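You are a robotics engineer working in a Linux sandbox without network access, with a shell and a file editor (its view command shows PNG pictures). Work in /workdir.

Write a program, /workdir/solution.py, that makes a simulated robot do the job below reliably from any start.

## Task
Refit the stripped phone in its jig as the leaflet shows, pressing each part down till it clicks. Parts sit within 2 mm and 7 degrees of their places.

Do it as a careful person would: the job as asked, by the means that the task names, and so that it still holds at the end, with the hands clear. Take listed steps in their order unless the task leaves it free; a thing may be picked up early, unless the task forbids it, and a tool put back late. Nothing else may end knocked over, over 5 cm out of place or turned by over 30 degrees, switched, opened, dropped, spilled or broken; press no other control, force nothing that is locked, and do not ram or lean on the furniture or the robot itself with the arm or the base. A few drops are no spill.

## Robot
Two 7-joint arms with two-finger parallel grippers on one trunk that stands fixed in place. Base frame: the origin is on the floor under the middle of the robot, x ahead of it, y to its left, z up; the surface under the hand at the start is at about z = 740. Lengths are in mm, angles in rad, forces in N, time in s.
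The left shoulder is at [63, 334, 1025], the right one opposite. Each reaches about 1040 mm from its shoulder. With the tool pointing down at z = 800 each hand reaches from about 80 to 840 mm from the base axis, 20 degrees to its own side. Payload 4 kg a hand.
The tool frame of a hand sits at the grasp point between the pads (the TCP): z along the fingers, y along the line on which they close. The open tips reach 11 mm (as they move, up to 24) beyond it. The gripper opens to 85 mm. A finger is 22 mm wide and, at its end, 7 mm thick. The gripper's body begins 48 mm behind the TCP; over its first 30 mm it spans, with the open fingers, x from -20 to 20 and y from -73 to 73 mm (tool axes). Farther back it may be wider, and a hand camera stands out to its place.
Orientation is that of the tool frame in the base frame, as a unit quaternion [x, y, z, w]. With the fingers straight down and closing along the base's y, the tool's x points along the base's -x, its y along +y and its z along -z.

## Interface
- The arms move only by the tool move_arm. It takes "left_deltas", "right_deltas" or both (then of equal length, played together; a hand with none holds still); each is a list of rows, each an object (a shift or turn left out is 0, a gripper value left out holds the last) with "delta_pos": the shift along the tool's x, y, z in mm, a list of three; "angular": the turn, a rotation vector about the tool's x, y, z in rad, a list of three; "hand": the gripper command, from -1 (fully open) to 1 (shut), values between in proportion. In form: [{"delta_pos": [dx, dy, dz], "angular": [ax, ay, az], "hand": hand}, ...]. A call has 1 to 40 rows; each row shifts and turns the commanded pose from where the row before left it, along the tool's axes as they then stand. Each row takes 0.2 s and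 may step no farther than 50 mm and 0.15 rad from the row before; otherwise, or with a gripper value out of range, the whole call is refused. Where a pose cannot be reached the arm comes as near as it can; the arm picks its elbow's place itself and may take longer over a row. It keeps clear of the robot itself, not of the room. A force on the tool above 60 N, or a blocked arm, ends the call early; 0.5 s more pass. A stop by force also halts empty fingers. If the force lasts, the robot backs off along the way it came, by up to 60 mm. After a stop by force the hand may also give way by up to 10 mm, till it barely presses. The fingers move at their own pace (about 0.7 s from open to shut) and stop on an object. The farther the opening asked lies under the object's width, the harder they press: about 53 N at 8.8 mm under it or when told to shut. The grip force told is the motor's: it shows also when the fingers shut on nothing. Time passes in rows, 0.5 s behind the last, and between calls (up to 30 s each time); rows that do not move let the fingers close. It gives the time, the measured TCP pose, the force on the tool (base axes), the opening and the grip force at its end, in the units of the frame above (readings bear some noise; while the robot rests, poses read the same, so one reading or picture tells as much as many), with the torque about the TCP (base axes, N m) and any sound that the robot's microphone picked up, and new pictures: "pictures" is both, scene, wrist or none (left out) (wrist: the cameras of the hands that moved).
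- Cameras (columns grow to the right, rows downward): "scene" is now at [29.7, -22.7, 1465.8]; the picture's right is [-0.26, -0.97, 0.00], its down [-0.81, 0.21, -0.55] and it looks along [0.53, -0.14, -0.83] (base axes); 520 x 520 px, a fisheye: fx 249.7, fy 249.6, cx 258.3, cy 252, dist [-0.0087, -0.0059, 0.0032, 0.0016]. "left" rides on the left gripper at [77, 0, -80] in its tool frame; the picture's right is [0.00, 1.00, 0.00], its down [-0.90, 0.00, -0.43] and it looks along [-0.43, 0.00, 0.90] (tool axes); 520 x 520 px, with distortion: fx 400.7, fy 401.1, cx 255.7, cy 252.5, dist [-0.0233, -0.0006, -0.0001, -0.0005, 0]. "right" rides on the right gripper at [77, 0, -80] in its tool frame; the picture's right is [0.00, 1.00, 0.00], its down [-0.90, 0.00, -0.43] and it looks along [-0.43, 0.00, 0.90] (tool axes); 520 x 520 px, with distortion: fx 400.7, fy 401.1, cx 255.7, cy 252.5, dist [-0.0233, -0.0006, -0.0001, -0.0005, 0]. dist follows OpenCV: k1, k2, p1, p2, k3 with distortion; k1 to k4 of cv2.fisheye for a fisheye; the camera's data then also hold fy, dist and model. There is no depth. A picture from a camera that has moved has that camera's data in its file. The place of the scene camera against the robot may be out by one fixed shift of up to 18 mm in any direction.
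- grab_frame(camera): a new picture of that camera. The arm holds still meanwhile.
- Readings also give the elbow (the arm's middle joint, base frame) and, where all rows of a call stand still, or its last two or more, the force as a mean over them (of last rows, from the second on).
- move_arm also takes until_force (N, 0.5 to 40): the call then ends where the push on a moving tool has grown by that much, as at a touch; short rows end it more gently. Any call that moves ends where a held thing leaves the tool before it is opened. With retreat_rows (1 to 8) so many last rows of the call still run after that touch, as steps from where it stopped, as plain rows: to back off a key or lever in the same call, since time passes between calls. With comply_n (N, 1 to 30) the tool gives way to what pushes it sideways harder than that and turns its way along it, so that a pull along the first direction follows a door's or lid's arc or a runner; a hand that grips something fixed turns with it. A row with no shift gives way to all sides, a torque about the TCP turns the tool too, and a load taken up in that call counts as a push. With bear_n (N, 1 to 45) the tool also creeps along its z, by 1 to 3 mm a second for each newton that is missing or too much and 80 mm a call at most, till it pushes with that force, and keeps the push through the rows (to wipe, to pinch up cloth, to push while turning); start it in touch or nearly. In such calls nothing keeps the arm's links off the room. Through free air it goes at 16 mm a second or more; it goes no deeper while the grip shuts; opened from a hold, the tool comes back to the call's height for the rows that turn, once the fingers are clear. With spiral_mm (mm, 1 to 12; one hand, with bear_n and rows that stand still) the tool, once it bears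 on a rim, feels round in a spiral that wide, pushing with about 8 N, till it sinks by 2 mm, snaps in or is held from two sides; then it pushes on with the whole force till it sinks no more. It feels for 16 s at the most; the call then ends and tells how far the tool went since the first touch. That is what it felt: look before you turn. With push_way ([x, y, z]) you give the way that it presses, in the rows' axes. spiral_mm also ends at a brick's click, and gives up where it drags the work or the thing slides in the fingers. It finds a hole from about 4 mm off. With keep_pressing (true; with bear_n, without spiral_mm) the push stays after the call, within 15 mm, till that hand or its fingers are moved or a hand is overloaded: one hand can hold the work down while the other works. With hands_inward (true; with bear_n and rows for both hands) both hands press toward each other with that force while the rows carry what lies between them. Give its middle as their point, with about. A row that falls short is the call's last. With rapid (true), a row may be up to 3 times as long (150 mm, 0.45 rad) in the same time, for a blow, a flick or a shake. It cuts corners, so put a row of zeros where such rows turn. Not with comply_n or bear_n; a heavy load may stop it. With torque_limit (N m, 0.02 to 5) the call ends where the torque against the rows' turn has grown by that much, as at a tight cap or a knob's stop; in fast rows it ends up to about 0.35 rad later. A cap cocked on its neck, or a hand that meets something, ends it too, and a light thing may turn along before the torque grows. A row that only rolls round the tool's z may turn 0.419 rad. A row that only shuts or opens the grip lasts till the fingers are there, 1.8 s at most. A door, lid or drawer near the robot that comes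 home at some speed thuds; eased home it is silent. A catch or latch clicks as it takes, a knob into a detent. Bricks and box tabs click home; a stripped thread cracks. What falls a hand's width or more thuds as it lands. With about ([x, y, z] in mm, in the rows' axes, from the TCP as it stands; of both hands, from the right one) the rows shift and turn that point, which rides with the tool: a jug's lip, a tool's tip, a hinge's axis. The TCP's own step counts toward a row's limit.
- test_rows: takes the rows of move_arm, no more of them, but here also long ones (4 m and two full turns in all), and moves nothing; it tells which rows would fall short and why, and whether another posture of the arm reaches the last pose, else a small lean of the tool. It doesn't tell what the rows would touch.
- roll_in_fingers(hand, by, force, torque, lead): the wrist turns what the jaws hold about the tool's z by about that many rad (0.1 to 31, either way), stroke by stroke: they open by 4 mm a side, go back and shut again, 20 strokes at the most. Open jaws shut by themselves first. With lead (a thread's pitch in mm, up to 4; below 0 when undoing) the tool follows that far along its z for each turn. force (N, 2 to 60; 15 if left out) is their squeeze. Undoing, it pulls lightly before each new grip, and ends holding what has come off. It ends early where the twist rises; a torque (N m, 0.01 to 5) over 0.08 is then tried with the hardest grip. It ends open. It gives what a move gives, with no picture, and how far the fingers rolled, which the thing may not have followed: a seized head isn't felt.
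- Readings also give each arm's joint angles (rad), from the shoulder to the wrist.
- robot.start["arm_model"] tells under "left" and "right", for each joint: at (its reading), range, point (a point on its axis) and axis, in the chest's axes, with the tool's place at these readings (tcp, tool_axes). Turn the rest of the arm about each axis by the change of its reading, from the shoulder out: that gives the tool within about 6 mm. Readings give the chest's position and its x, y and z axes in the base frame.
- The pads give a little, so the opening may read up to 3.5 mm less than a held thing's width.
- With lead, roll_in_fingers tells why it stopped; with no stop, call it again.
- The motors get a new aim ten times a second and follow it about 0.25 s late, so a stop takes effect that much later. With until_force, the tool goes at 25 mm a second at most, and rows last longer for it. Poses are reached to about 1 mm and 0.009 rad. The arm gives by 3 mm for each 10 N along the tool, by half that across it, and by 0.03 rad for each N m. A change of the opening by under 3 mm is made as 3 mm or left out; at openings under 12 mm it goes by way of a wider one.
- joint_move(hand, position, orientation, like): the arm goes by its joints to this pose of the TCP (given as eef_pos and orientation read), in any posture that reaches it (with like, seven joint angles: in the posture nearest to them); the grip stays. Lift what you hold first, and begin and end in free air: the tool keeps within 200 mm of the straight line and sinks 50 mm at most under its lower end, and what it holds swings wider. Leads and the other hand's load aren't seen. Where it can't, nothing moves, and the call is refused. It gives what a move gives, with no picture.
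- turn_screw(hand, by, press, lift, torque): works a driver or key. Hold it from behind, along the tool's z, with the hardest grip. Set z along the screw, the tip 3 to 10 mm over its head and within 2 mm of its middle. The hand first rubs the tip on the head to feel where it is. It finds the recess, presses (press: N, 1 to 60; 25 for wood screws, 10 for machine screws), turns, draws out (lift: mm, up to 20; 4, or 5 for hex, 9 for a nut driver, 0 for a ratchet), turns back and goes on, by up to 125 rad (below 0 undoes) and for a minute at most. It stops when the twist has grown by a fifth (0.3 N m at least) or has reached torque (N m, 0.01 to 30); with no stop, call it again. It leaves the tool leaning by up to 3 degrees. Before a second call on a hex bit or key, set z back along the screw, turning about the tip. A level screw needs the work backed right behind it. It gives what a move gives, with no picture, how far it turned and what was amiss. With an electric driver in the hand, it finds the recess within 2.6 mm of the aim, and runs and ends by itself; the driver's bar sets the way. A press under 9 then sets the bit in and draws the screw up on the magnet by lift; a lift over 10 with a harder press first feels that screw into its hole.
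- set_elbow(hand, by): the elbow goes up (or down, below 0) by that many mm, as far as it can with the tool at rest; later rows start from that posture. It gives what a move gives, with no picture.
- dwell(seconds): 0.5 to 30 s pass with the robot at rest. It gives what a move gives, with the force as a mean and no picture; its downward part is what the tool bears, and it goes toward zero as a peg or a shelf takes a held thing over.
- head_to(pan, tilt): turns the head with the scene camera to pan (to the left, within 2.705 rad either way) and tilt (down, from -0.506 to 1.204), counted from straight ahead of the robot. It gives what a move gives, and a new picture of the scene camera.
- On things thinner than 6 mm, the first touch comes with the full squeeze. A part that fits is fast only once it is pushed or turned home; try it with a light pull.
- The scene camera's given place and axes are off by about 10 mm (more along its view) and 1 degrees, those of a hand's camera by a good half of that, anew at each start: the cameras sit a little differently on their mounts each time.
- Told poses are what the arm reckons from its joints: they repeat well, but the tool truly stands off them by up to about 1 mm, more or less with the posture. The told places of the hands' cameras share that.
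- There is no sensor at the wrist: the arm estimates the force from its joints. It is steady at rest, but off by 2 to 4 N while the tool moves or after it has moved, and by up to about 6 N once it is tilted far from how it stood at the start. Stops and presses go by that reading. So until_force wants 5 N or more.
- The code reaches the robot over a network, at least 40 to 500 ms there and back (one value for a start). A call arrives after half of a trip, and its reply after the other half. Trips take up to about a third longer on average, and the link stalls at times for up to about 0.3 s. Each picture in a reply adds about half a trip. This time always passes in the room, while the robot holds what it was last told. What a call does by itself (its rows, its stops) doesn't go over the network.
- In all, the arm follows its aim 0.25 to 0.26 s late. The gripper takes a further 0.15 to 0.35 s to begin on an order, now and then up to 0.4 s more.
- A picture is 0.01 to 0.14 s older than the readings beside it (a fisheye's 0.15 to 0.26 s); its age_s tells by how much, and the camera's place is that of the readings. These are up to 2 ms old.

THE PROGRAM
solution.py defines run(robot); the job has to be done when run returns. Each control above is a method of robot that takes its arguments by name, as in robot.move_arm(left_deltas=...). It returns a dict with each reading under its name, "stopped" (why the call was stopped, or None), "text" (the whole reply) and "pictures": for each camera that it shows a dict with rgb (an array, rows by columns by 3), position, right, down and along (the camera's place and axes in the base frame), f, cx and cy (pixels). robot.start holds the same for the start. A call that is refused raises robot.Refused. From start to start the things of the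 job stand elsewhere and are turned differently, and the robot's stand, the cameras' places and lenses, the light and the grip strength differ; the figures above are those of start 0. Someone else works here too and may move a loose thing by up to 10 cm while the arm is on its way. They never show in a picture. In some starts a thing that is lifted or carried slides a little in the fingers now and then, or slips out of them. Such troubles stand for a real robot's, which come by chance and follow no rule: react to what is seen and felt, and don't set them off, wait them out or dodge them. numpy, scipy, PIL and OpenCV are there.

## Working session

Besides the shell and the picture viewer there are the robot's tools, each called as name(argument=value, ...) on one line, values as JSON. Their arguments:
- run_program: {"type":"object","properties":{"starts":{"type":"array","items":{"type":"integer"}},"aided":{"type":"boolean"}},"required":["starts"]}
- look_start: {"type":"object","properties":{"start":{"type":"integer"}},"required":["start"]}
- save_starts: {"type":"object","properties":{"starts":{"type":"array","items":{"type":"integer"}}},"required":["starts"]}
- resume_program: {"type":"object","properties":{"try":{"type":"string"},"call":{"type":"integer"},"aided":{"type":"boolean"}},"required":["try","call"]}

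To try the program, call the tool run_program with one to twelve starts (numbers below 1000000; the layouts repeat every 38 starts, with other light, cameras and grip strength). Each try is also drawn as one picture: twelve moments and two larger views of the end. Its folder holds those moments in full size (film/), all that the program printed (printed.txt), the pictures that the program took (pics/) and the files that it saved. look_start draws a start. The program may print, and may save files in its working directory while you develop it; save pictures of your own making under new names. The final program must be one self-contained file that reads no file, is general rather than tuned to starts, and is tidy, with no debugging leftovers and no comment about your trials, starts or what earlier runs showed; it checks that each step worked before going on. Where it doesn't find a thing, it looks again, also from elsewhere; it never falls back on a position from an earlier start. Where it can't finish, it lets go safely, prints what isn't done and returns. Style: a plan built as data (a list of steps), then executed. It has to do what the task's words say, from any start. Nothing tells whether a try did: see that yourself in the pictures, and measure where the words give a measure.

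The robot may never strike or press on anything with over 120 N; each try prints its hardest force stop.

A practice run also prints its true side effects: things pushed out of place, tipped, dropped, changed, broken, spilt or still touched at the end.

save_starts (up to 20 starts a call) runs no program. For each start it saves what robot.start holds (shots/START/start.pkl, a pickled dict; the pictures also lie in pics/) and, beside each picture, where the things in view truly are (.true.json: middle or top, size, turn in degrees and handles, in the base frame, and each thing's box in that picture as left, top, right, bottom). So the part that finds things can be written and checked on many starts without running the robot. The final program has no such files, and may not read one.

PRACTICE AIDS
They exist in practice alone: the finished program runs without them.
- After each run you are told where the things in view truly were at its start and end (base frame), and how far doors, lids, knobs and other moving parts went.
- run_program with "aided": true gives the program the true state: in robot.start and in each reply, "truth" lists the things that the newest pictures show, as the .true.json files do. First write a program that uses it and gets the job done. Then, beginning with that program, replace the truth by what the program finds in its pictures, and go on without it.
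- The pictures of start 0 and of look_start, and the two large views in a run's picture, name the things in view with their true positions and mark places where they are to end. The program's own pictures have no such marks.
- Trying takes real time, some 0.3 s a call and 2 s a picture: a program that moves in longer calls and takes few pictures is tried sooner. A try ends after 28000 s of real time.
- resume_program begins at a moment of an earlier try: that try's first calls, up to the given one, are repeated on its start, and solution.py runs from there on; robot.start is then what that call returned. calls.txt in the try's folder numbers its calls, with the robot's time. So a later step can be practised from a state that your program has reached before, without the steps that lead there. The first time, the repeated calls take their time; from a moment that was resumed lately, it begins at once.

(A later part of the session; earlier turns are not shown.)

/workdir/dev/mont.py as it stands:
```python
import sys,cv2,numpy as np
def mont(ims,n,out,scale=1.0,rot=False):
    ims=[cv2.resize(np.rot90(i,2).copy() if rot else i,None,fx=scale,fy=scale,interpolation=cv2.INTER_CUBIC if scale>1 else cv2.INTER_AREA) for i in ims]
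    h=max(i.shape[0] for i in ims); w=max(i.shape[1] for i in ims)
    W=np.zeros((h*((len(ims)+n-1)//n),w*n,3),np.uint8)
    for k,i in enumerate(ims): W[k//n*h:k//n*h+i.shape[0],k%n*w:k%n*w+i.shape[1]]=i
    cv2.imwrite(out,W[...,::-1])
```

```bash
cd /workdir; ls dev dev/src runs; cat dev/src/00_head.py dev/src/10_shape.py
```

```text
dev:
base.py
c1.py
c2.py
c3.py
c4.py
c8.npy
cal.py
cams.pkl
e1.py
e2.py
e3.py
e4.py
e5.py
e6.py
e7.py
e7a.py
g1.py
g2.py
g3.py
lay.py
lib.py
mont.py
parts.py
ph8.pkl
ph8pose.npy
refine.py
sec.py
src
tmp.py
v1.py
v2.py
v3.py

dev/src:
00_head.py
10_shape.py
15_models.py
20_picture.py

runs:
002_start1
004_start8
005_start8
006_start8
007_start23
008_start23
009_start8
010_start25
011_start25
012_start25
013_start25
014_start25
"""Refit the stripped phone in its jig, part by part, in the leaflet's order.

Every thing is known by a small model made of coloured blocks.  The hand cameras
are calibrated on the phone and on the fingers, a survey finds the parts, and each
one is measured from close by, picked, measured again in the fingers against its
pocket, set in and pressed till it clicks.  Parts that lie askew, upside down or
too far out are first laid flat on a free spot of the mat.
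Lengths are in mm, angles in rad, forces in N; poses are 4 x 4 matrices.
"""
import math
from collections import namedtuple
from functools import cached_property, lru_cache

import cv2
import numpy as np
from scipy.spatial.transform import Rotation

PI = math.pi
UP = np.array([0.0, 0.0, 1.0])


# ---------------------------------------------------------------- poses

def pose(shift=(0, 0, 0), turn=(0, 0, 0)):
    """The pose with this shift and this rotation vector."""
    result = np.eye(4)
    result[:3, :3] = cv2.Rodrigues(np.array(turn, float))[0]
    result[:3, 3] = shift
    return result


def flat(x, y, z, yaw=0.0):
    return pose((x, y, z), (0, 0, yaw))


def nudge(values):
    """A small change of pose, given as three shifts and three turns."""
    return pose(values[:3], values[3:6])


def inverse(frame):
    return np.linalg.inv(frame)


def carry(frame, points):
    return np.asarray(points, float) @ frame[:3, :3].T + frame[:3, 3]


def turn_of(frame):
    return Rotation.from_matrix(frame[:3, :3]).as_rotvec()


def yaw_of(frame):
    return math.atan2(frame[1, 0], frame[0, 0])


def tilt_of(frame):
    return math.acos(np.clip(frame[2, 2], -1, 1))


def wrap(angle, period=2 * PI):
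    return (angle + period / 2) % period - period / 2


def norm(vectors):
    return np.linalg.norm(vectors, axis=-1)


# ---------------------------------------------------------------- shapes

Piece = namedtuple("Piece", "colour outline low high solid")


def prism(colour, outline, z):
    """A solid over this range of heights; with a single height, a mark painted on a face."""
    low, high = z if isinstance(z, tuple) else (z, z)
    return Piece(colour, np.array(outline, float), low, high, high > low)


def block(colour, x, y, z):
    return prism(colour, [(x[0], y[0]), (x[1], y[0]), (x[1], y[1]), (x[0], y[1])], z)


def disc(colour, x, y, radius, z):
    angles = np.arange(16) * PI / 8
    return prism(colour, np.c_[np.cos(angles), np.sin(angles)] * radius * 1.02 + (x, y), z)


def span(middle, size):
    return middle - size / 2, middle + size / 2


class Boxes:
    """Solid boxes, each given by its lower and upper corner in one frame."""

    def __init__(self, corners):
        self.corners = np.array(corners, float).reshape(-1, 2, 3)

    def gap(self, points):
        """How far each point lies outside the nearest box (below 0: inside)."""
        beyond = np.maximum(self.corners[:, 0] - points[:, None], points[:, None] - self.corners[:, 1])
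        return (norm(np.maximum(beyond, 0)) + np.minimum(beyond.max(2), 0)).min(1, initial=1e3)

    def hide(self, points, eye, margin):
        """Which points the boxes, grown by the margin, hide from the eye."""
        ray = (eye - points + 1e-9)[:, None]
        one = (self.corners[:, 0] - margin - points[:, None]) / ray
        two = (self.corners[:, 1] + margin - points[:, None]) / ray
        enter, leave = np.minimum(one, two).max(2), np.maximum(one, two).min(2)
        return ((enter < leave) & (leave > 0) & (enter < 1)).any(1)

    def skin(self, step):
        """Points spread over the faces of the boxes."""
        points = []
        for low, high in self.corners:
            axes = [np.linspace(a, b, 2 + int((b - a) / step)) for a, b in zip(low, high)]
            grid = np.stack(np.meshgrid(*axes), -1).reshape(-1, 3)
            points.append(grid[(np.isclose(grid, low) | np.isclose(grid, high)).any(1)])
        return np.concatenate(points)


class Shape:
    """A thing made of pieces, with its origin under its middle; later pieces cover earlier ones."""

    def __init__(self, *pieces, rounding=0.0, symmetry=1, grounds=("mat", "grey", "beige")):
        self.pieces, self.rounding, self.symmetry, self.grounds = pieces, rounding, symmetry, grounds
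        self.colours = sorted({piece.colour for piece in pieces})
        self.solids = Boxes([[(*p.outline.min(0), p.low), (*p.outline.max(0), p.high)] for p in pieces if p.solid])
        corners = np.concatenate([p.outline for p in pieces])
        self.low, self.high = corners.min(0), corners.max(0)
        self.size = self.high - self.low
        self.height = max(p.high for p in pieces)
        index, height = self.top(self.low + self.size * np.mgrid[0.025:1:0.05, 0.025:1:0.05].reshape(2, -1).T)
        self.face = height[index >= 0].mean()

    def top(self, places):
        """The uppermost piece at each place (-1: none) and its height."""
        index, height = np.full(len(places), -1), np.full(len(places), -1e3)
        for number, piece in enumerate(self.pieces):
            side = np.roll(piece.outline, -1, 0) - piece.outline
            away = places[:, None] - piece.outline
            inside = (side[:, 0] * away[..., 1] >= side[:, 1] * away[..., 0]).all(1) & (piece.high >= height - 0.01)
            index[inside], height[inside] = number, piece.high
        return index, height

    @cached_property
    def edges(self):
        """Points on the edges, their directions, their weights and the step of colour across them."""
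        step = max(0.8, self.size.sum() / 110)
        rows = []
        for number, piece in enumerate(self.pieces):
            for start, end in zip(piece.outline, np.roll(piece.outline, -1, 0)):
                length = norm(end - start)
                along = (end - start) / length
                out = np.array([along[1], -along[0]])
                spare = min(max(0.7, self.rounding), length / 2) if len(piece.outline) == 4 else length / 2
                places = start + along * np.linspace(spare, length - spare, 1 + int((length - 2 * spare) / step))[:, None]
                inner, outer = self.top(places - 0.2 * out), self.top(places + 0.2 * out)
                for place, own, other, level in zip(places, inner[0], outer[0], outer[1]):
                    beside = self.pieces[other].colour if other >= 0 and abs(level - piece.high) < 0.9 else None
                    if own != number or beside == piece.colour or not (beside or piece.solid) or level > piece.high:
                        continue
                    change = np.subtract(COLOURS[piece.colour][0], COLOURS[beside][0]) if beside else np.zeros(3)
                    rows.append([*place, piece.high, *along, 0, 1.0, *change / max(norm(change), 1e-9)])
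                    if piece.high - piece.low > 1.5 and level <= piece.low + 0.1:
                        rows.append([*place, piece.low, *along, 0, 0.25, 0, 0, 0])
        rows = np.array(rows)
        return rows[:, :3], rows[:, 3:6], rows[:, 6], rows[:, 7:]

    @lru_cache(maxsize=None)
    def pattern(self, cell):
        """The look from above as weights on a chart's layers: one for each colour, two for edges."""
        rim = max(2.5, 1.5 * cell)
        half = int((norm(np.maximum(-self.low, self.high)) + 2 * rim) / cell)
        fine = (np.arange(3 * (2 * half + 1)) - 3 * half - 1) * cell / 3
        index = self.top(np.stack(np.meshgrid(fine, fine), -1).reshape(-1, 2))[0].reshape(len(fine), -1)
        away = cv2.distanceTransform((index < 0).astype(np.uint8), cv2.DIST_L2, 3) * cell / 3
        layers = []
        for colour in self.colours:
            own = np.isin(index, [n for n, piece in enumerate(self.pieces) if piece.colour == colour])
            near = cv2.distanceTransform((~own).astype(np.uint8), cv2.DIST_L2, 3) * cell / 3
            ring = (away > 0.5 * rim) & (near < 1.8 * rim)
            layers.append((own / max(own.sum(), 1) ** 0.5, ring))
        inside, outside = sum(own.sum() for own, _ in layers), sum(ring.sum() for _, ring in layers)
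        layers = [cv2.resize(own / inside - 0.6 * ring / outside, (2 * half + 1,) * 2, interpolation=cv2.INTER_AREA) * 9
                  for own, ring in layers]
        points, along, weight, _ = (values[self.edges[2] == 1] for values in self.edges)
        columns, rows = np.round(points[:, :2] / cell + half).astype(int).T
        for part in (along[:, 1] ** 2 - along[:, 0] ** 2, -2 * along[:, 0] * along[:, 1]):
            layers.append(np.zeros_like(layers[0]))
            np.add.at(layers[-1], (rows, columns), part / len(points))
        return np.dstack(layers).astype(np.float32)

    @lru_cache(maxsize=None)
    def turned_pattern(self, cell, yaw):
        layers = self.pattern(cell)
        half = len(layers) // 2
        spin = cv2.getRotationMatrix2D((half, half), -math.degrees(yaw), 1)
        layers = np.dstack([cv2.warpAffine(layer, spin, layer.shape) for layer in np.moveaxis(layers, 2, 0)])
        layers[..., -2:] = layers[..., -2:] @ flat(0, 0, 0, 2 * yaw)[:2, :2].T
        return layers
```

```bash
cd /workdir; cat dev/src/15_models.py dev/src/20_picture.py
```

```text
# ---------------------------------------------------------------- the hand

CAMERA_MOUNT = np.array([[0, -0.9025, -0.4308, 77], [1, 0, 0, 0], [0, -0.4308, 0.9025, -80], [0, 0, 0, 1]])


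def tip_depth(opening):
    """How far the finger tips reach beyond the TCP: they swing on links 57.5 mm long."""
    return math.sqrt(57.5 ** 2 - (opening / 2 - 5.5) ** 2) - 33.0


@lru_cache(maxsize=None)
def gripper(opening):
    """The fingers and their links, in the tool's frame."""
    half, tip = opening / 2, tip_depth(opening)
    one = [[(-11, half, tip - 37.5), (11, half + 7, tip)],
           [(-8, half + 7, tip - 37.5), (8, half + 13, tip - 4)],
           [(-19, half - 2, tip - 60), (19, half + 31, tip - 34)]]
    return Boxes(one + [[(low[0], -high[1], low[2]), (high[0], -low[1], high[2])] for low, high in one])


class Fingers:
    """The outline of the finger pads against the table, as the hand's camera sees it."""
    solids = Boxes([])

    def __init__(self, opening):
        half, tip = opening / 2, tip_depth(opening)
        rows = []
        for side in (-1, 1):
            rows += [(-10.6, side * half, z, 0, 0, side) for z in np.arange(tip - 26, tip - 5)]
            rows += [(x, side * half, tip, side, 0, 0) for x in np.arange(-6, 7)]
            rows += [(10.2, side * (half + y), tip - 1.3, 0, 1, 0) for y in np.arange(1.5, 5.6, 0.4)]
        rows = np.array(rows, float)
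        self.edges = rows[:, :3], rows[:, 3:], np.ones(len(rows)), np.zeros((len(rows), 3))


# ---------------------------------------------------------------- the things

# Each colour with how far its brightness and its hue may stray, on a log scale.
COLOURS = {
    "mat": ((100, 135, 115), 0.35, 0.05), "grey": ((150, 150, 155), 0.3, 0.04), "beige": ((190, 170, 130), 0.3, 0.05),
    "floor": ((115, 115, 118), 0.35, 0.06), "tape": ((185, 180, 165), 0.25, 0.06), "copper": ((175, 110, 65), 0.3, 0.12),
    "pink": ((195, 140, 155), 0.3, 0.08), "gold": ((200, 165, 90), 0.3, 0.12), "red": ((165, 68, 60), 0.3, 0.17),
    "rim": ((200, 200, 200), 0.3, 0.06), "black": ((50, 51, 49), 0.35, 0.08), "silver": ((180, 183, 178), 0.28, 0.05),
    "teal": ((25, 110, 120), 0.35, 0.17), "purple": ((115, 75, 170), 0.3, 0.13), "green": ((35, 92, 52), 0.35, 0.17),
    "blue": ((50, 78, 130), 0.35, 0.17), "yellow": ((205, 165, 50), 0.3, 0.2), "orange": ((205, 112, 42), 0.3, 0.2),
}


def contacts(x, y):
    return [block("gold", span(x + side * 1.38, 1.85), span(y, 3.2), 0) for side in (-1, 1)]


def border(colour, x, y, width, z):
    """Four marks that run round a rectangle's middle, x and y from it, and leave out its corners."""
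    return ([block(colour, (-71, 71), span(side * (y + width / 2), width), z) for side in (-1, 1)]
            + [block(colour, span(side * (x + width / 2), width), (-30, 30), z) for side in (-1, 1)])


PHONE = Shape(
    block("floor", (-75, 75), (-34, 34), 0), *border("red", 80.5, 39.5, 6, -0.5),
    *border("rim", 76.8, 35.8, 1.2, 2.2), *border("black", 78, 37, 1.5, 2.2),
    block("tape", (-18, 36), (10.4, 19.6), 0), block("tape", (-18, 36), (-19.6, -10.4), 0),
    block("copper", (-60.8, -38.6), (-29, -1), 0), block("pink", (-57.3, -48.1), (-16.7, -7.5), 0),
    *contacts(-60, 22), *contacts(-43, 22), *contacts(-70.5, -13), *contacts(60, 21.5), *contacts(60, 3), *contacts(60, -19),
    rounding=1.5, grounds=("mat",))


def slab(colour, length, width, z):
    return block(colour, span(0, length), span(0, width), z)


def socket(x, y):
    """The black walls round a plug's place on a board."""
    return ([block("black", span(x + side * 4.2, 0.7), span(y, 14), (1, 2.3)) for side in (-1, 1)]
            + [block("black", span(x, 7.7), span(y + side * 6.65, 0.7), (1, 2.3)) for side in (-1, 1)]
            + [block("gold", span(x, 1.8), span(y, 9.6), 1.3)])


def pedestals(colour, *spots):
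    return [block(colour, span(x, length), span(y, width), (5, 12)) for x, y, length, width in spots]


GREY_BOARD = Shape(
    slab("grey", 180, 170, (0, 5)),
    *pedestals("grey", (-60, 55, 8, 15), (0, 55, 10, 10), (60, 55, 12, 12), (-45, -5, 26, 14), (50, -25, 30, 30), (-45, -60, 9, 19)),
    rounding=10, grounds=("mat",))
BEIGE_BOARD = Shape(
    slab("beige", 190, 210, (0, 5)),
    *pedestals("beige", (-70, -59, 15, 9), (-5, -55, 22, 22), (65, -55, 20, 16), (-30, 18, 56, 46), (-44, 85, 7, 10), (44, 85, 7, 10)),
    rounding=10, grounds=("mat",))

SMALL_CAMERA = Shape(slab("teal", 11.8, 11.8, (0, 4.8)), disc("black", 0, 0, 4.2, 5.5), symmetry=4)
LARGE_CAMERA = Shape(slab("silver", 14.5, 14.5, (0, 5.6)), disc("black", 0, 0, 5.35, 6.3), symmetry=4)
BUZZER = Shape(slab("silver", 17.8, 8.8, (0, 4.8)), slab("purple", 12.5, 7, 5), symmetry=2)
EARPIECE = Shape(slab("red", 6.9, 17.8, (0, 4.8)), slab("black", 3.6, 12.8, 5), rounding=1.2, symmetry=2)
MAIN_BOARD = Shape(
    slab("green", 35.8, 35.8, (0, 1)), block("silver", (-17.1, -0.3), (-17.25, 17.25), (1, 4.3)),
    block("black", (4.6, 12.4), (10, 17), (1, 2.4)), *socket(11.3, -4))
CLAMP = Shape(
    *[block("yellow", (-16.85, 16.85), span(side * 7.3, 2.8), (0, 5.2)) for side in (-1, 1)],
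    *[block("yellow", span(side * 15.42, 2.86), (-5.9, 5.9), (3, 5.2)) for side in (-1, 1)],
    *[disc("yellow", side * 20.25, 0, 3.4, (4, 5.2)) for side in (-1, 1)], symmetry=2)
SPEAKER = Shape(slab("black", 23.8, 19.8, (0, 5.4)), slab("silver", 16.2, 12.1, 5.7), rounding=1.2, symmetry=2)
CHARGING_BOARD = Shape(
    slab("blue", 26, 26, (0, 1)), block("black", (1.8, 12.7), (8.6, 12.7), (1, 4.2)),
    block("black", (1.8, 12.7), (-12.7, -4.7), (1, 4.2)), block("silver", (4.1, 12.6), (-1.3, 6.9), (1, 4.3)), *socket(-5.8, 0))
BATTERY = Shape(
    slab("black", 63.3, 53.6, (0, 5)), block("yellow", (-31.4, -21.2), (-26.1, 26.1), 5),
    block("silver", (6.1, 28.8), (-23, -14), 5))
RIBBON = Shape(
    slab("orange", 81.4, 11.1, (4, 4.5)), *[block("black", span(side * 44.1, 6.8), (-5.9, 5.9), (0, 4.3)) for side in (-1, 1)],
    *[block("silver", span(side * 44.1, 6.1), (-5.45, 5.45), 4.5) for side in (-1, 1)], symmetry=2)
PLUG_GUARD = Shape(
    *[block("silver", (-5.5, 5.5), span(side * 8.85, 0.8), (0, 4.6)) for side in (-1, 1)], slab("silver", 11, 18.5, (4.6, 5.2)),
    *[disc("black", 0, y, 0.8, 5.2) for y in (-5, 0, 5)], symmetry=2)
# ---------------------------------------------------------------- pictures

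def sample(image, pixels):
    """The image's values at these pixels; 0 outside it."""
    spots = np.ascontiguousarray(pixels, np.float32).reshape(-1, 2)
    count = len(spots)
    spots = np.concatenate([spots, np.zeros((-count % 512, 2), np.float32)]).reshape(-1, 512, 2)
    values = cv2.remap(image, spots, None, cv2.INTER_LINEAR)
    return values.reshape(-1, *image.shape[2:])[:count].reshape(*pixels.shape[:-1], *image.shape[2:])


class Camera:
    """What is learnt about a hand camera: how it truly sits, where the fingers are, its colour cast."""

    def __init__(self):
        self.offset = np.eye(4)
        self.fingers = inverse(CAMERA_MOUNT)
        self.gain = np.ones(3, np.float32)


class Picture:
    def __init__(self, data, camera, opening):
        self.data, self.camera, self.opening = data, camera, opening
        left, _, right = np.linalg.svd(np.c_[data["right"], data["down"], data["along"]])
        self.told = pose(data["position"])
        self.told[:3, :3] = left @ right
        self.image = cv2.GaussianBlur(data["rgb"].astype(np.float32), (0, 0), 0.6) * camera.gain

    @property
    def frame(self):
        return self.told @ self.camera.offset

    def pixels(self, points):
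        """Where points given in the camera's frame show."""
        depth = np.maximum(points[..., 2], 1.0)
        x, y = np.clip(points[..., 0] / depth, -2, 2), np.clip(points[..., 1] / depth, -2, 2)
        k1, k2, p1, p2, k3 = self.data["dist"]
        r = x * x + y * y
        bend = 1 + r * (k1 + r * (k2 + r * k3))
        return np.stack([self.data["f"] * (x * bend + 2 * p1 * x * y + p2 * (r + 2 * x * x)) + self.data["cx"],
                         self.data["fy"] * (y * bend + p1 * (r + 2 * y * y) + 2 * p2 * x * y) + self.data["cy"]], -1)

    def within(self, pixels, border):
        return ((pixels > border) & (pixels < np.array(self.image.shape[1::-1]) - 1 - border)).all(-1)

    def behind_hand(self, points, margin):
        """Which points, given in the camera's frame, the gripper hides."""
        to_hand = inverse(self.camera.fingers)
        return gripper(round(self.opening, 1)).hide(carry(to_hand, points), to_hand[:3, 3], margin)


def tones(rgb):
    """Brightness and two measures of hue, on a log scale."""
    red, green, blue = np.moveaxis(np.log(np.asarray(rgb, np.float32) + 15), -1, 0)
    return np.stack([(red + green + blue) / 3, red - green, blue - green], -1)


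class Chart:
    """Pictures laid out on a plane, a cell to a pixel; each cell comes from the picture that sees it best."""

    def __init__(self, pictures, plane, size, cell, cover=None):
        self.plane, self.cell = plane, cell
        self.axes = [np.arange(-int(s / 2 / cell), int(s / 2 / cell) + 1) * cell for s in size]
        grid = np.stack(np.meshgrid(*self.axes, 0.0), -1).reshape(-1, 3)
        rgb, nearest = np.zeros((len(grid), 3), np.float32), np.full(len(grid), np.inf)
        for picture in pictures:
            points = carry(inverse(picture.frame) @ plane, grid)
            pixels, distance = picture.pixels(points), norm(points)
            use = np.flatnonzero(picture.within(pixels, 1) & (distance < nearest))
            use = use[~picture.behind_hand(points[use], 1.0)]
            if cover is not None:
                use = use[~cover(picture, points[use])]
            if len(use):
                blur = 0.4 * cell * picture.data["f"] / np.median(distance[use])
                rgb[use], nearest[use] = sample(cv2.GaussianBlur(picture.image, (0, 0), blur), pixels[use]), distance[use]
        self.rgb = rgb.reshape(len(self.axes[1]), -1, 3)
        self.seen = np.isfinite(nearest).reshape(self.rgb.shape[:2])
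        self.tones, self.matches = tones(self.rgb), {}

    def match(self, colour):
        """How well each cell agrees with a colour, from 0 to 1."""
        if colour not in self.matches:
            rgb, light, hue = COLOURS[colour]
            miss = (((self.tones - tones(rgb)) / np.float32([light, hue, hue])) ** 2).sum(2)
            self.matches[colour] = self.seen / (1 + miss / 8) ** 2
        return self.matches[colour]

    @cached_property
    def grain(self):
        """How strongly, and which way, the colour changes at each cell."""
        light = np.log(self.rgb + 40)
        dx, dy = cv2.Sobel(light, -1, 1, 0) / 8, cv2.Sobel(light, -1, 0, 1) / 8
        xx, yy, xy = (cv2.GaussianBlur((a * b).sum(2), (0, 0), 0.6) for a, b in ((dx, dx), (dy, dy), (dx, dy)))
        scale = cv2.erode(self.seen.astype(np.uint8), np.ones((5, 5))) / (xx + yy + 0.05 ** 2)
        return [(xx - yy) * scale, 2 * xy * scale]

    def spot(self, shape, count=1, yaws=None):
        """The best places for a shape lying with its top in the plane, as (score, pose)."""
        if yaws is None:
            steps = max(6, round(norm(shape.size) * 1.2 / self.cell / shape.symmetry))
            yaws = np.arange(steps) * 2 * PI / shape.symmetry / steps
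        ground = np.max([self.match(colour) for colour in shape.grounds], 0)
        layers = np.dstack([self.match(colour) - ground for colour in shape.colours] + self.grain).astype(np.float32)
        half = len(shape.pattern(self.cell)) // 2
        layers = np.pad(layers, ((half, half), (half, half), (0, 0)))
        scores = np.array([cv2.matchTemplate(layers, shape.turned_pattern(self.cell, yaw), cv2.TM_CCORR) for yaw in yaws])
        best, found = scores.max(0) * self.seen, []
        for _ in range(count):
            row, column = np.unravel_index(best.argmax(), best.shape)
            place = flat(self.axes[0][column], self.axes[1][row], -shape.face, yaws[scores[:, row, column].argmax()])
            found.append((float(best[row, column]), self.plane @ place))
            cv2.circle(best, (int(column), int(row)), int(0.6 * shape.size.max() / self.cell), -9.0, -1)
        return found


def find_edges(picture, shape, seen, reach, cover=None):
    """Look for the shape's visible edges within reach (pixels) of where the pose 'seen' puts them.

    Gives the edges' points, their normals in the picture, where along these they were found,
    their weights, and their strengths (about 0 to 1)."""
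    points, along, weight, change = shape.edges
    eye = inverse(seen)[:3, 3]
    in_camera = carry(seen, points)
    pixels = picture.pixels(in_camera)
    keep = picture.within(pixels, reach + 3) & ~shape.solids.hide(points, eye, -0.12)
    if not isinstance(shape, Fingers):
        keep &= ~picture.behind_hand(in_camera, 0.5)
    if cover is not None:
        keep &= ~cover(picture, in_camera)
    points, weight, change, pixels = points[keep], weight[keep], change[keep], pixels[keep]
    way = picture.pixels(carry(seen, points + 0.5 * along[keep])) - pixels
    way /= norm(way)[:, None] + 1e-9
    normal = np.c_[way[:, 1], -way[:, 0]]
    if not len(points):
        return points, normal, weight, weight, weight
    steps = np.arange(-reach - 1.5, reach + 1.6, 0.5)
    line = pixels[:, None] + steps[:, None] * normal[:, None]
    profile = sum(sample(picture.image, line + side * way[:, None]) for side in (-1, 0, 1)) / 3
    slope = profile[:, 4:] - profile[:, :-4]
    rise = np.where(change.any(1)[:, None], np.maximum((slope * change[:, None]).sum(2), 0), norm(slope))
    steps = steps[2:-2]
    peak = (rise[:, 1:-1] >= rise[:, :-2]) & (rise[:, 1:-1] > rise[:, 2:])
    merit = peak * np.sqrt(rise[:, 1:-1]) * np.exp(-0.5 * (steps[1:-1] / reach) ** 2)
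    rows, best = np.arange(len(points)), merit.argmax(1) + 1
    before, at, after = rise[rows, best - 1], rise[rows, best], rise[rows, best + 1]
    shift = steps[best] + 0.25 * np.clip((before - after) / np.minimum(before - 2 * at + after, -1e-6), -1, 1)
    strength = peak.any(1) * at ** 2 / (at ** 2 + 14.0 ** 2)
    return points, normal, (pixels * normal).sum(1) + shift, weight, strength


def adjust(views, poses, spread, reaches=(4, 3, 2, 1.5), cover=None):
    """Fit unknowns, each within about its spread of 0, so that shapes lie on the edges in pictures.

    views lists (picture, shape); poses(values) gives each shape's pose in that picture's camera.
    Gives the values and, for each view, the share of the visible edges that is met."""
    spread = np.array(spread, float)
    values = np.zeros(len(spread))
    for reach in reaches:
        found = [find_edges(picture, shape, seen, reach, cover) for (picture, shape), seen in zip(views, poses(values))]

        def misses(trial):
            return np.concatenate([(picture.pixels(carry(seen, points)) * normal).sum(1) - target for
                                   (picture, _), seen, (points, normal, target, _, _) in zip(views, poses(trial), found)])

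        miss = misses(values)
        slopes = np.stack([misses(values + 1e-4 * unit * spread) - miss for unit in np.eye(len(spread))], 1) / 1e-4
        trust = np.concatenate([weight * strength for *_, weight, strength in found])
        change = np.zeros(len(spread))
        for _ in range(4):
            weighted = slopes.T * trust / (1 + ((miss + slopes @ change) / (0.3 * reach)) ** 2) ** 2
            change = -np.linalg.solve(weighted @ slopes + np.eye(len(spread)), weighted @ miss + values / spread)
        values = values + change * spread
    met = np.split(trust * np.exp(-0.5 * (misses(values) / 0.7) ** 2), np.cumsum([len(f[0]) for f in found])[:-1])
    return values, np.array([good.sum() / (f[3].sum() + 3) for good, f in zip(met, found)])
```

```bash
cd /workdir; cat dev/base.py dev/e7.py dev/e7a.py dev/lib.py dev/lay.py
```

```text
import math, pickle
import numpy as np, cv2
from scipy.spatial.transform import Rotation as Rot
def rot(v): return Rot.from_rotvec(np.array(v,float)).as_matrix()
def pointing(yaw, lean=(0,0)): return rot([lean[0],lean[1],0]) @ rot([0,0,yaw]) @ np.diag([-1.,1.,-1.])
def split(R):
    a=np.cross([0,0,-1.],R[:,2]); n=np.linalg.norm(a); lean=a/max(n,1e-9)*math.atan2(n,-R[2,2])
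    Y=rot(-lean)@R; return math.atan2(-Y[1,0],-Y[0,0]),lean[:2]
class Arm:
    def __init__(s, robot, side, log):
        s.robot, s.side, s.log = robot, side, log
        s.sg=-1 if side=='left' else 1; s.r = robot.start; s.aim=(s.pos,s.R); s.sh=np.array([60,330 if side=='left' else -330,1025.])
    @property
    def pos(s): return np.array(s.r[s.side+'_eef_pos'], float)
    @property
    def R(s): return Rot.from_quat(s.r[s.side+'_orientation']).as_matrix()
    def j7(s,p,R):
        w=p-310*R[:,2]-s.sh; return (split(R)[0]-math.atan2(w[1],w[0]))%(2*math.pi)-math.pi
    def reach(s,p,R): return np.linalg.norm(p-310*R[:,2]-s.sh)
    def rows(s, pos, R, step=45., turn=0.14):
        p0,R0=s.aim; y0,l0=split(R0); y1,l1=split(R); pos=np.array(pos,float)
        want=s.j7(pos,R)-s.sg*s.r[s.side+'_joint angles'][6]
        dy=y1-y0; dy+=2*math.pi*round((want-dy)/(2*math.pi))
        if abs((y1-y0+math.pi)%(2*math.pi)-math.pi)<0.05 and np.linalg.norm(pos-p0)<150: dy=(y1-y0+math.pi)%(2*math.pi)-math.pi
        n=max(1,math.ceil(np.linalg.norm(pos-p0)/step),math.ceil(math.hypot(dy,np.linalg.norm(l1-l0))/turn))
        out=[];pp,Rp=p0,R0
        for i in range(1,n+1):
            t=i/n; p=p0+(pos-p0)*t; Ri=pointing(y0+dy*t,l0+(l1-l0)*t)
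            out.append(dict(delta_pos=(Rp.T@(p-pp)).tolist(),angular=Rot.from_matrix(Rp.T@Ri).as_rotvec().tolist())); pp,Rp=p,Ri
        s.aim=(pos,R); return out
    def play(s, rows, **kw):
        while rows:
            s.r = s.robot.move_arm(**{s.side+'_deltas': rows[:40]}, **kw); rows=rows[40:]
            if s.r['stopped'] or 'out of reach' in s.r['text']:
                s.aim=(s.pos,s.R); 
                if 'until_force' not in kw: print('STOP',s.r['stopped'],[l for l in s.r['text'].split('\n') if 'reach' in l])
                break
        return s.r
    def go(s, pos, R=None, step=45., turn=0.14, hand=None, **kw):
        rows=s.rows(pos, s.aim[1] if R is None else R, step, turn)
        if hand is not None: rows[0]['hand']=hand
        return s.play(rows, **kw)
    def home(s,p,R):
        p=np.array(p,float); w=p-s.sh
        s.r=s.robot.joint_move(hand=s.side,position=p.tolist(),orientation=Rot.from_matrix(R).as_quat().tolist(),like=[s.sg*math.atan2(w[1],w[0]),0.3,0,1.7,0,1.2,s.sg*s.j7(p,R)])
        s.aim=(p,R); s.st('home'); print(s.r[s.side+'_joint angles'])
    def grip(s,w): return s.play([{'hand':float(np.clip(1-w/42.5,-1,1))}])
    def snap(s, tag=None):
        r = s.robot.grab_frame(camera=s.side)
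        p = dict(r['pictures'][s.side]); p['tcp'] = s.pos; p['R'] = s.R; p['tag'] = tag; p['side']=s.side; p['truth']=r.get('truth'); p['opening']=s.r[s.side+'_opening']
        s.log.append(p)
        return p
    def look(s, target, dist, R, tag=None, **kw):
        cam = np.array([77., 0, -80]); al = np.array([-0.43, 0, 0.903])
        pos = np.array(target, float) - R @ (cam + al*dist)
        if s.reach(pos,R)>728 or abs(s.j7(pos,R))>2.75: print('skip',tag); return
        rows=s.rows(pos,R); s.play(rows+[{}]*2)
        return s.snap(tag)
    def st(A,tag):
        r=A.r;s=A.side
        print(tag,A.pos,'err',(A.pos-A.aim[0]).round(1),(Rot.from_matrix(A.R@A.aim[1].T).as_rotvec()*1000).round(0),'e',r[s+'_elbow'],'j7',r[s+'_joint angles'][6],'F',r[s+'_contact_force'],'op',r[s+'_opening'],r[s+'_grip_force'],'t',r['time'],(r['stopped'] or '')[:150],[l for l in r['text'].split('\n') if ('sound' in l or 'click' in l or 'heard' in l)])
PI=math.pi
def tipd(w): return math.sqrt(57.5**2-(w/2-5.5)**2)-33
def heard(r): return [l for l in r['text'].split('\n') if 'heard' in l]
class X:
    def __init__(s,robot):
        s.log=[]; s.R=Arm(robot,'right',s.log); s.L=Arm(robot,'left',s.log); s.last=s.L
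        s.T={t['name']:t for t in robot.start.get('truth') or []}; s.ph=np.array([626,45,760.])
    def upd(s,p):
        for t in p['truth'] or []: s.T[t['name']]=t
    def use(s,A):
        l=s.last
        if l is not A: l.go(l.aim[0]*[1,1,0]+[0,0,880]); l.go([400,-l.sg*380,950],pointing(1.57*-l.sg))
        s.last=A
    def fine(s,A,p):
        p=np.array(p,float)
        for i in range(4):
            A.go(p,step=8); A.play([{}]*2); e=A.pos-p
            A.aim=(A.aim[0]+0.7*e,A.aim[1])
            if abs(e).max()<0.45: break
            A.go(p+[0,0,4])
    def tell(s,A,n,tag):
        s.upd(A.snap(tag+' '+n)); t=s.T[n]; print(tag,n,t['centre'],t['yaw'],t['tilt'],t['foot_top_z']); return t
    def push(s,A,xy,z0,Fs,tag):
        for F in Fs:
            r=A.go([*xy,z0-25],step=3,until_force=F); print(f'  {tag} F{F} z={A.pos[2]-z0:.1f}',A.pos[:2]-xy,heard(r))
            if heard(r): return True
    def press(s,A,n,u,v,yaw,Fs=(6,14,22,30)):
        xy=s.ph[:2]+[v,-u]; A.go(A.aim[0]*[1,1,0]+[0,0,812]); A.go([*xy,812],pointing(yaw),hand=1); s.fine(A,[*xy,798])
        ok=s.push(A,xy,784.2,Fs,'top'); A.go([*xy,812]); s.tell(A,n,'pressed'); return ok
    def fit(s,n,c,yaw,u,v,alu,w,th,Fs=(6,14,22),gx=0,spare=12,squeeze=9,hover=772):
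        c=np.array(c,float); A=s.L if c[1]>0 else s.R; s.use(A)
        y0=math.radians(yaw)+alu*PI/2; tgt=s.ph+[v,-u,0]; y1=-PI/2+alu*PI/2
        off=gx*np.array([math.cos(math.radians(yaw)),math.sin(math.radians(yaw))])
        k=min((0,1),key=lambda k:max(abs(A.j7(c,pointing(y0+k*PI))),abs(A.j7(tgt,pointing(y1+k*PI)))))
        y0+=k*PI;y1+=k*PI; g=c[:2]+off; h=tgt[:2]+[0,-gx]
        A.go(A.aim[0]*[1,1,0]+[0,0,850]); A.go([*g,830],pointing(y0),hand=1-(w+spare)/42.5)
        z=c[2]+th+tipd(w)
        s.fine(A,[*g,z+15]); A.snap('pre '+n); s.fine(A,[*g,z]); z=A.pos[2]
        A.grip(max(0,w-squeeze)); A.play([{}]*2); print(n,'grip',A.r[A.side+'_opening'],A.r[A.side+'_grip_force'],'th',round(z-c[2]-tipd(w),1))
        A.go([*g,840]); s.tell(A,n,'held')
        A.go([*h,840],pointing(y1)); zz=z-c[2]+760
        s.fine(A,[*h,zz+hover-760])
        t=s.tell(A,n,'over'); e=tgt[:2]-t['centre'][:2]
        if 0.9<abs(e).max()<4: h=h+e*0.7; A.go([*h,zz+hover-756]); s.fine(A,[*h,zz+hover-760]); s.tell(A,n,'over')
        ok=s.push(A,h,zz,Fs,'foot'); s.tell(A,n,'in')
        A.grip(w+6); A.go(A.aim[0]*[1,1,0]+[0,0,812]); s.tell(A,n,'done'); return A,ok
    def save(s): pickle.dump(s.log,open('log.pkl','wb'))
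def run(robot):
    x=X(robot); x.last=x.R; x.ph=np.array([626,45.6,760.]); A=x.R
    A.go(A.aim[0]*[1,1,0]+[0,0,840]); A.go([626,36,840],pointing(-PI/2))
    ok=x.press(A,'flat battery pack',9,0,-PI/2,(35,40))
    if not ok:
        for u,v in ((-12,0),(30,0),(9,15),(9,-15)):
            if x.press(A,'flat battery pack',u,v,-PI/2,(25,40)): break
    A,ok=x.fit('ribbon link',(672,-238,752),-97,10,-19,0,12,1.0,Fs=(6,),gx=-44,spare=9,squeeze=6,hover=772)
    for u in (-34,54,-34): x.press(A,'ribbon link',u,-19,-PI/2,(6,14,22,30,40))
    A,ok=x.fit('plug guard',(499,120,740),-161,-34,-19,0,19,1.0,Fs=(6,),spare=9,squeeze=4,hover=774)
    x.press(A,'plug guard',-34,-19,-PI/2,(6,14,22,30,40))
    for u,y,pit in ((-33,-PI/2,0.1),(10,0,0.3)):
        A.go(A.aim[0]*[1,1,0]+[0,0,840]); A.look(x.ph+[-10,-u,0],150,pointing(y)@rot([0,-pit,0]),'phone')
    x.save()
import glob,pickle,sys
sys.path.insert(0,'/workdir/dev')
from mont import mont
for _f in sorted(glob.glob('/workdir/dev/src/*.py')): exec(compile(open(_f).read(),_f,'exec'))
np.set_printoptions(precision=2,suppress=True,linewidth=200)
def ortho(pic,frame,w,h,s,z=0):
    u=(np.arange(int(w*s))+.5)/s-w/2; v=h/2-(np.arange(int(h*s))+.5)/s
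    X=np.stack([*np.meshgrid(u,v),np.full((len(v),len(u)),z)],-1)
    m=pic.pixels(carry(inverse(pic.frame)@frame,X)).astype(np.float32)
    return cv2.remap(pic.data['rgb'],m,None,cv2.INTER_CUBIC)
def ticks(o,w,h,S,st=5):
    o=o.copy()
    for u in range(-200,200,st):
        x=int((u+w/2)*S); y=int((h/2-u)*S)
        if 0<=x<o.shape[1]: cv2.line(o,(x,0),(x,6),(0,255,255),1); cv2.putText(o,str(u),(x-8,17),0,.35,(0,255,255))
        if 0<=y<o.shape[0]: cv2.line(o,(0,y),(6,y),(0,255,255),1); cv2.putText(o,str(u),(8,y+4),0,.35,(0,255,255))
    return o
def overlay(pic,shape,seen,half=60,S=4,gamma=.8,dots=True):
    P=shape.edges[0]; c=pic.pixels(carry(seen,P.mean(0)))
    M=np.array([[S,0,S*(half-c[0])],[0,S,S*(half-c[1])]],float)
    im=cv2.warpAffine(((pic.data['rgb']/255.)**gamma*255).astype(np.uint8),M,(int(2*half*S),)*2,flags=cv2.INTER_CUBIC)
    if dots:
        pts,n,t,w,st=find_edges(pic,shape,seen,1.5); u=pic.pixels(carry(seen,pts)); r=abs((u*n).sum(1)-t)
        for q,a,b in zip(u,r,st): cv2.circle(im,tuple(np.round((q-c+half)*S).astype(int)),1,(0,255,0) if a<.7 and b>.4 else (255,0,255),-1)
    return im
def matgain(raws):
    px=np.concatenate([p['rgb'][::4,::4].reshape(-1,3) for p in raws]).astype(float)
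    t=tones(px); k=(t[:,1]<-0.12)&(t[:,1]>-0.5)&(t[:,2]<0.05)&(px[:,1]>60)
    return np.float32(COLOURS['mat'][0]/np.median(px[k],0))
import json,glob,sys
short={'large camera':'L','small camera':'S','earpiece':'E','camera clamp':'C','main board':'M','plug guard':'G','buzzer motor':'Z','charging board':'H','speaker box':'P','flat battery pack':'B','ribbon link':'R','stripped phone':'ph'}
def truth(s):
    T={}
    for f in glob.glob(f'/workdir/shots/{s%38}/pics/*.true.json'):
        for t in json.load(open(f))['things']: T[t['name']]=t
    return T
if __name__=='__main__':
    for s in map(int,sys.argv[1:]):
        T=truth(s); print(s,' '.join(f"{v}{int(T[k]['centre'][0])},{int(T[k]['centre'][1])},{int(T[k]['centre'][2])-740}"+(f"t{T[k]['tilt']}" if T[k]['tilt']>2 else '') for k,v in short.items() if k in T and v in 'SEMGZHph'))
```

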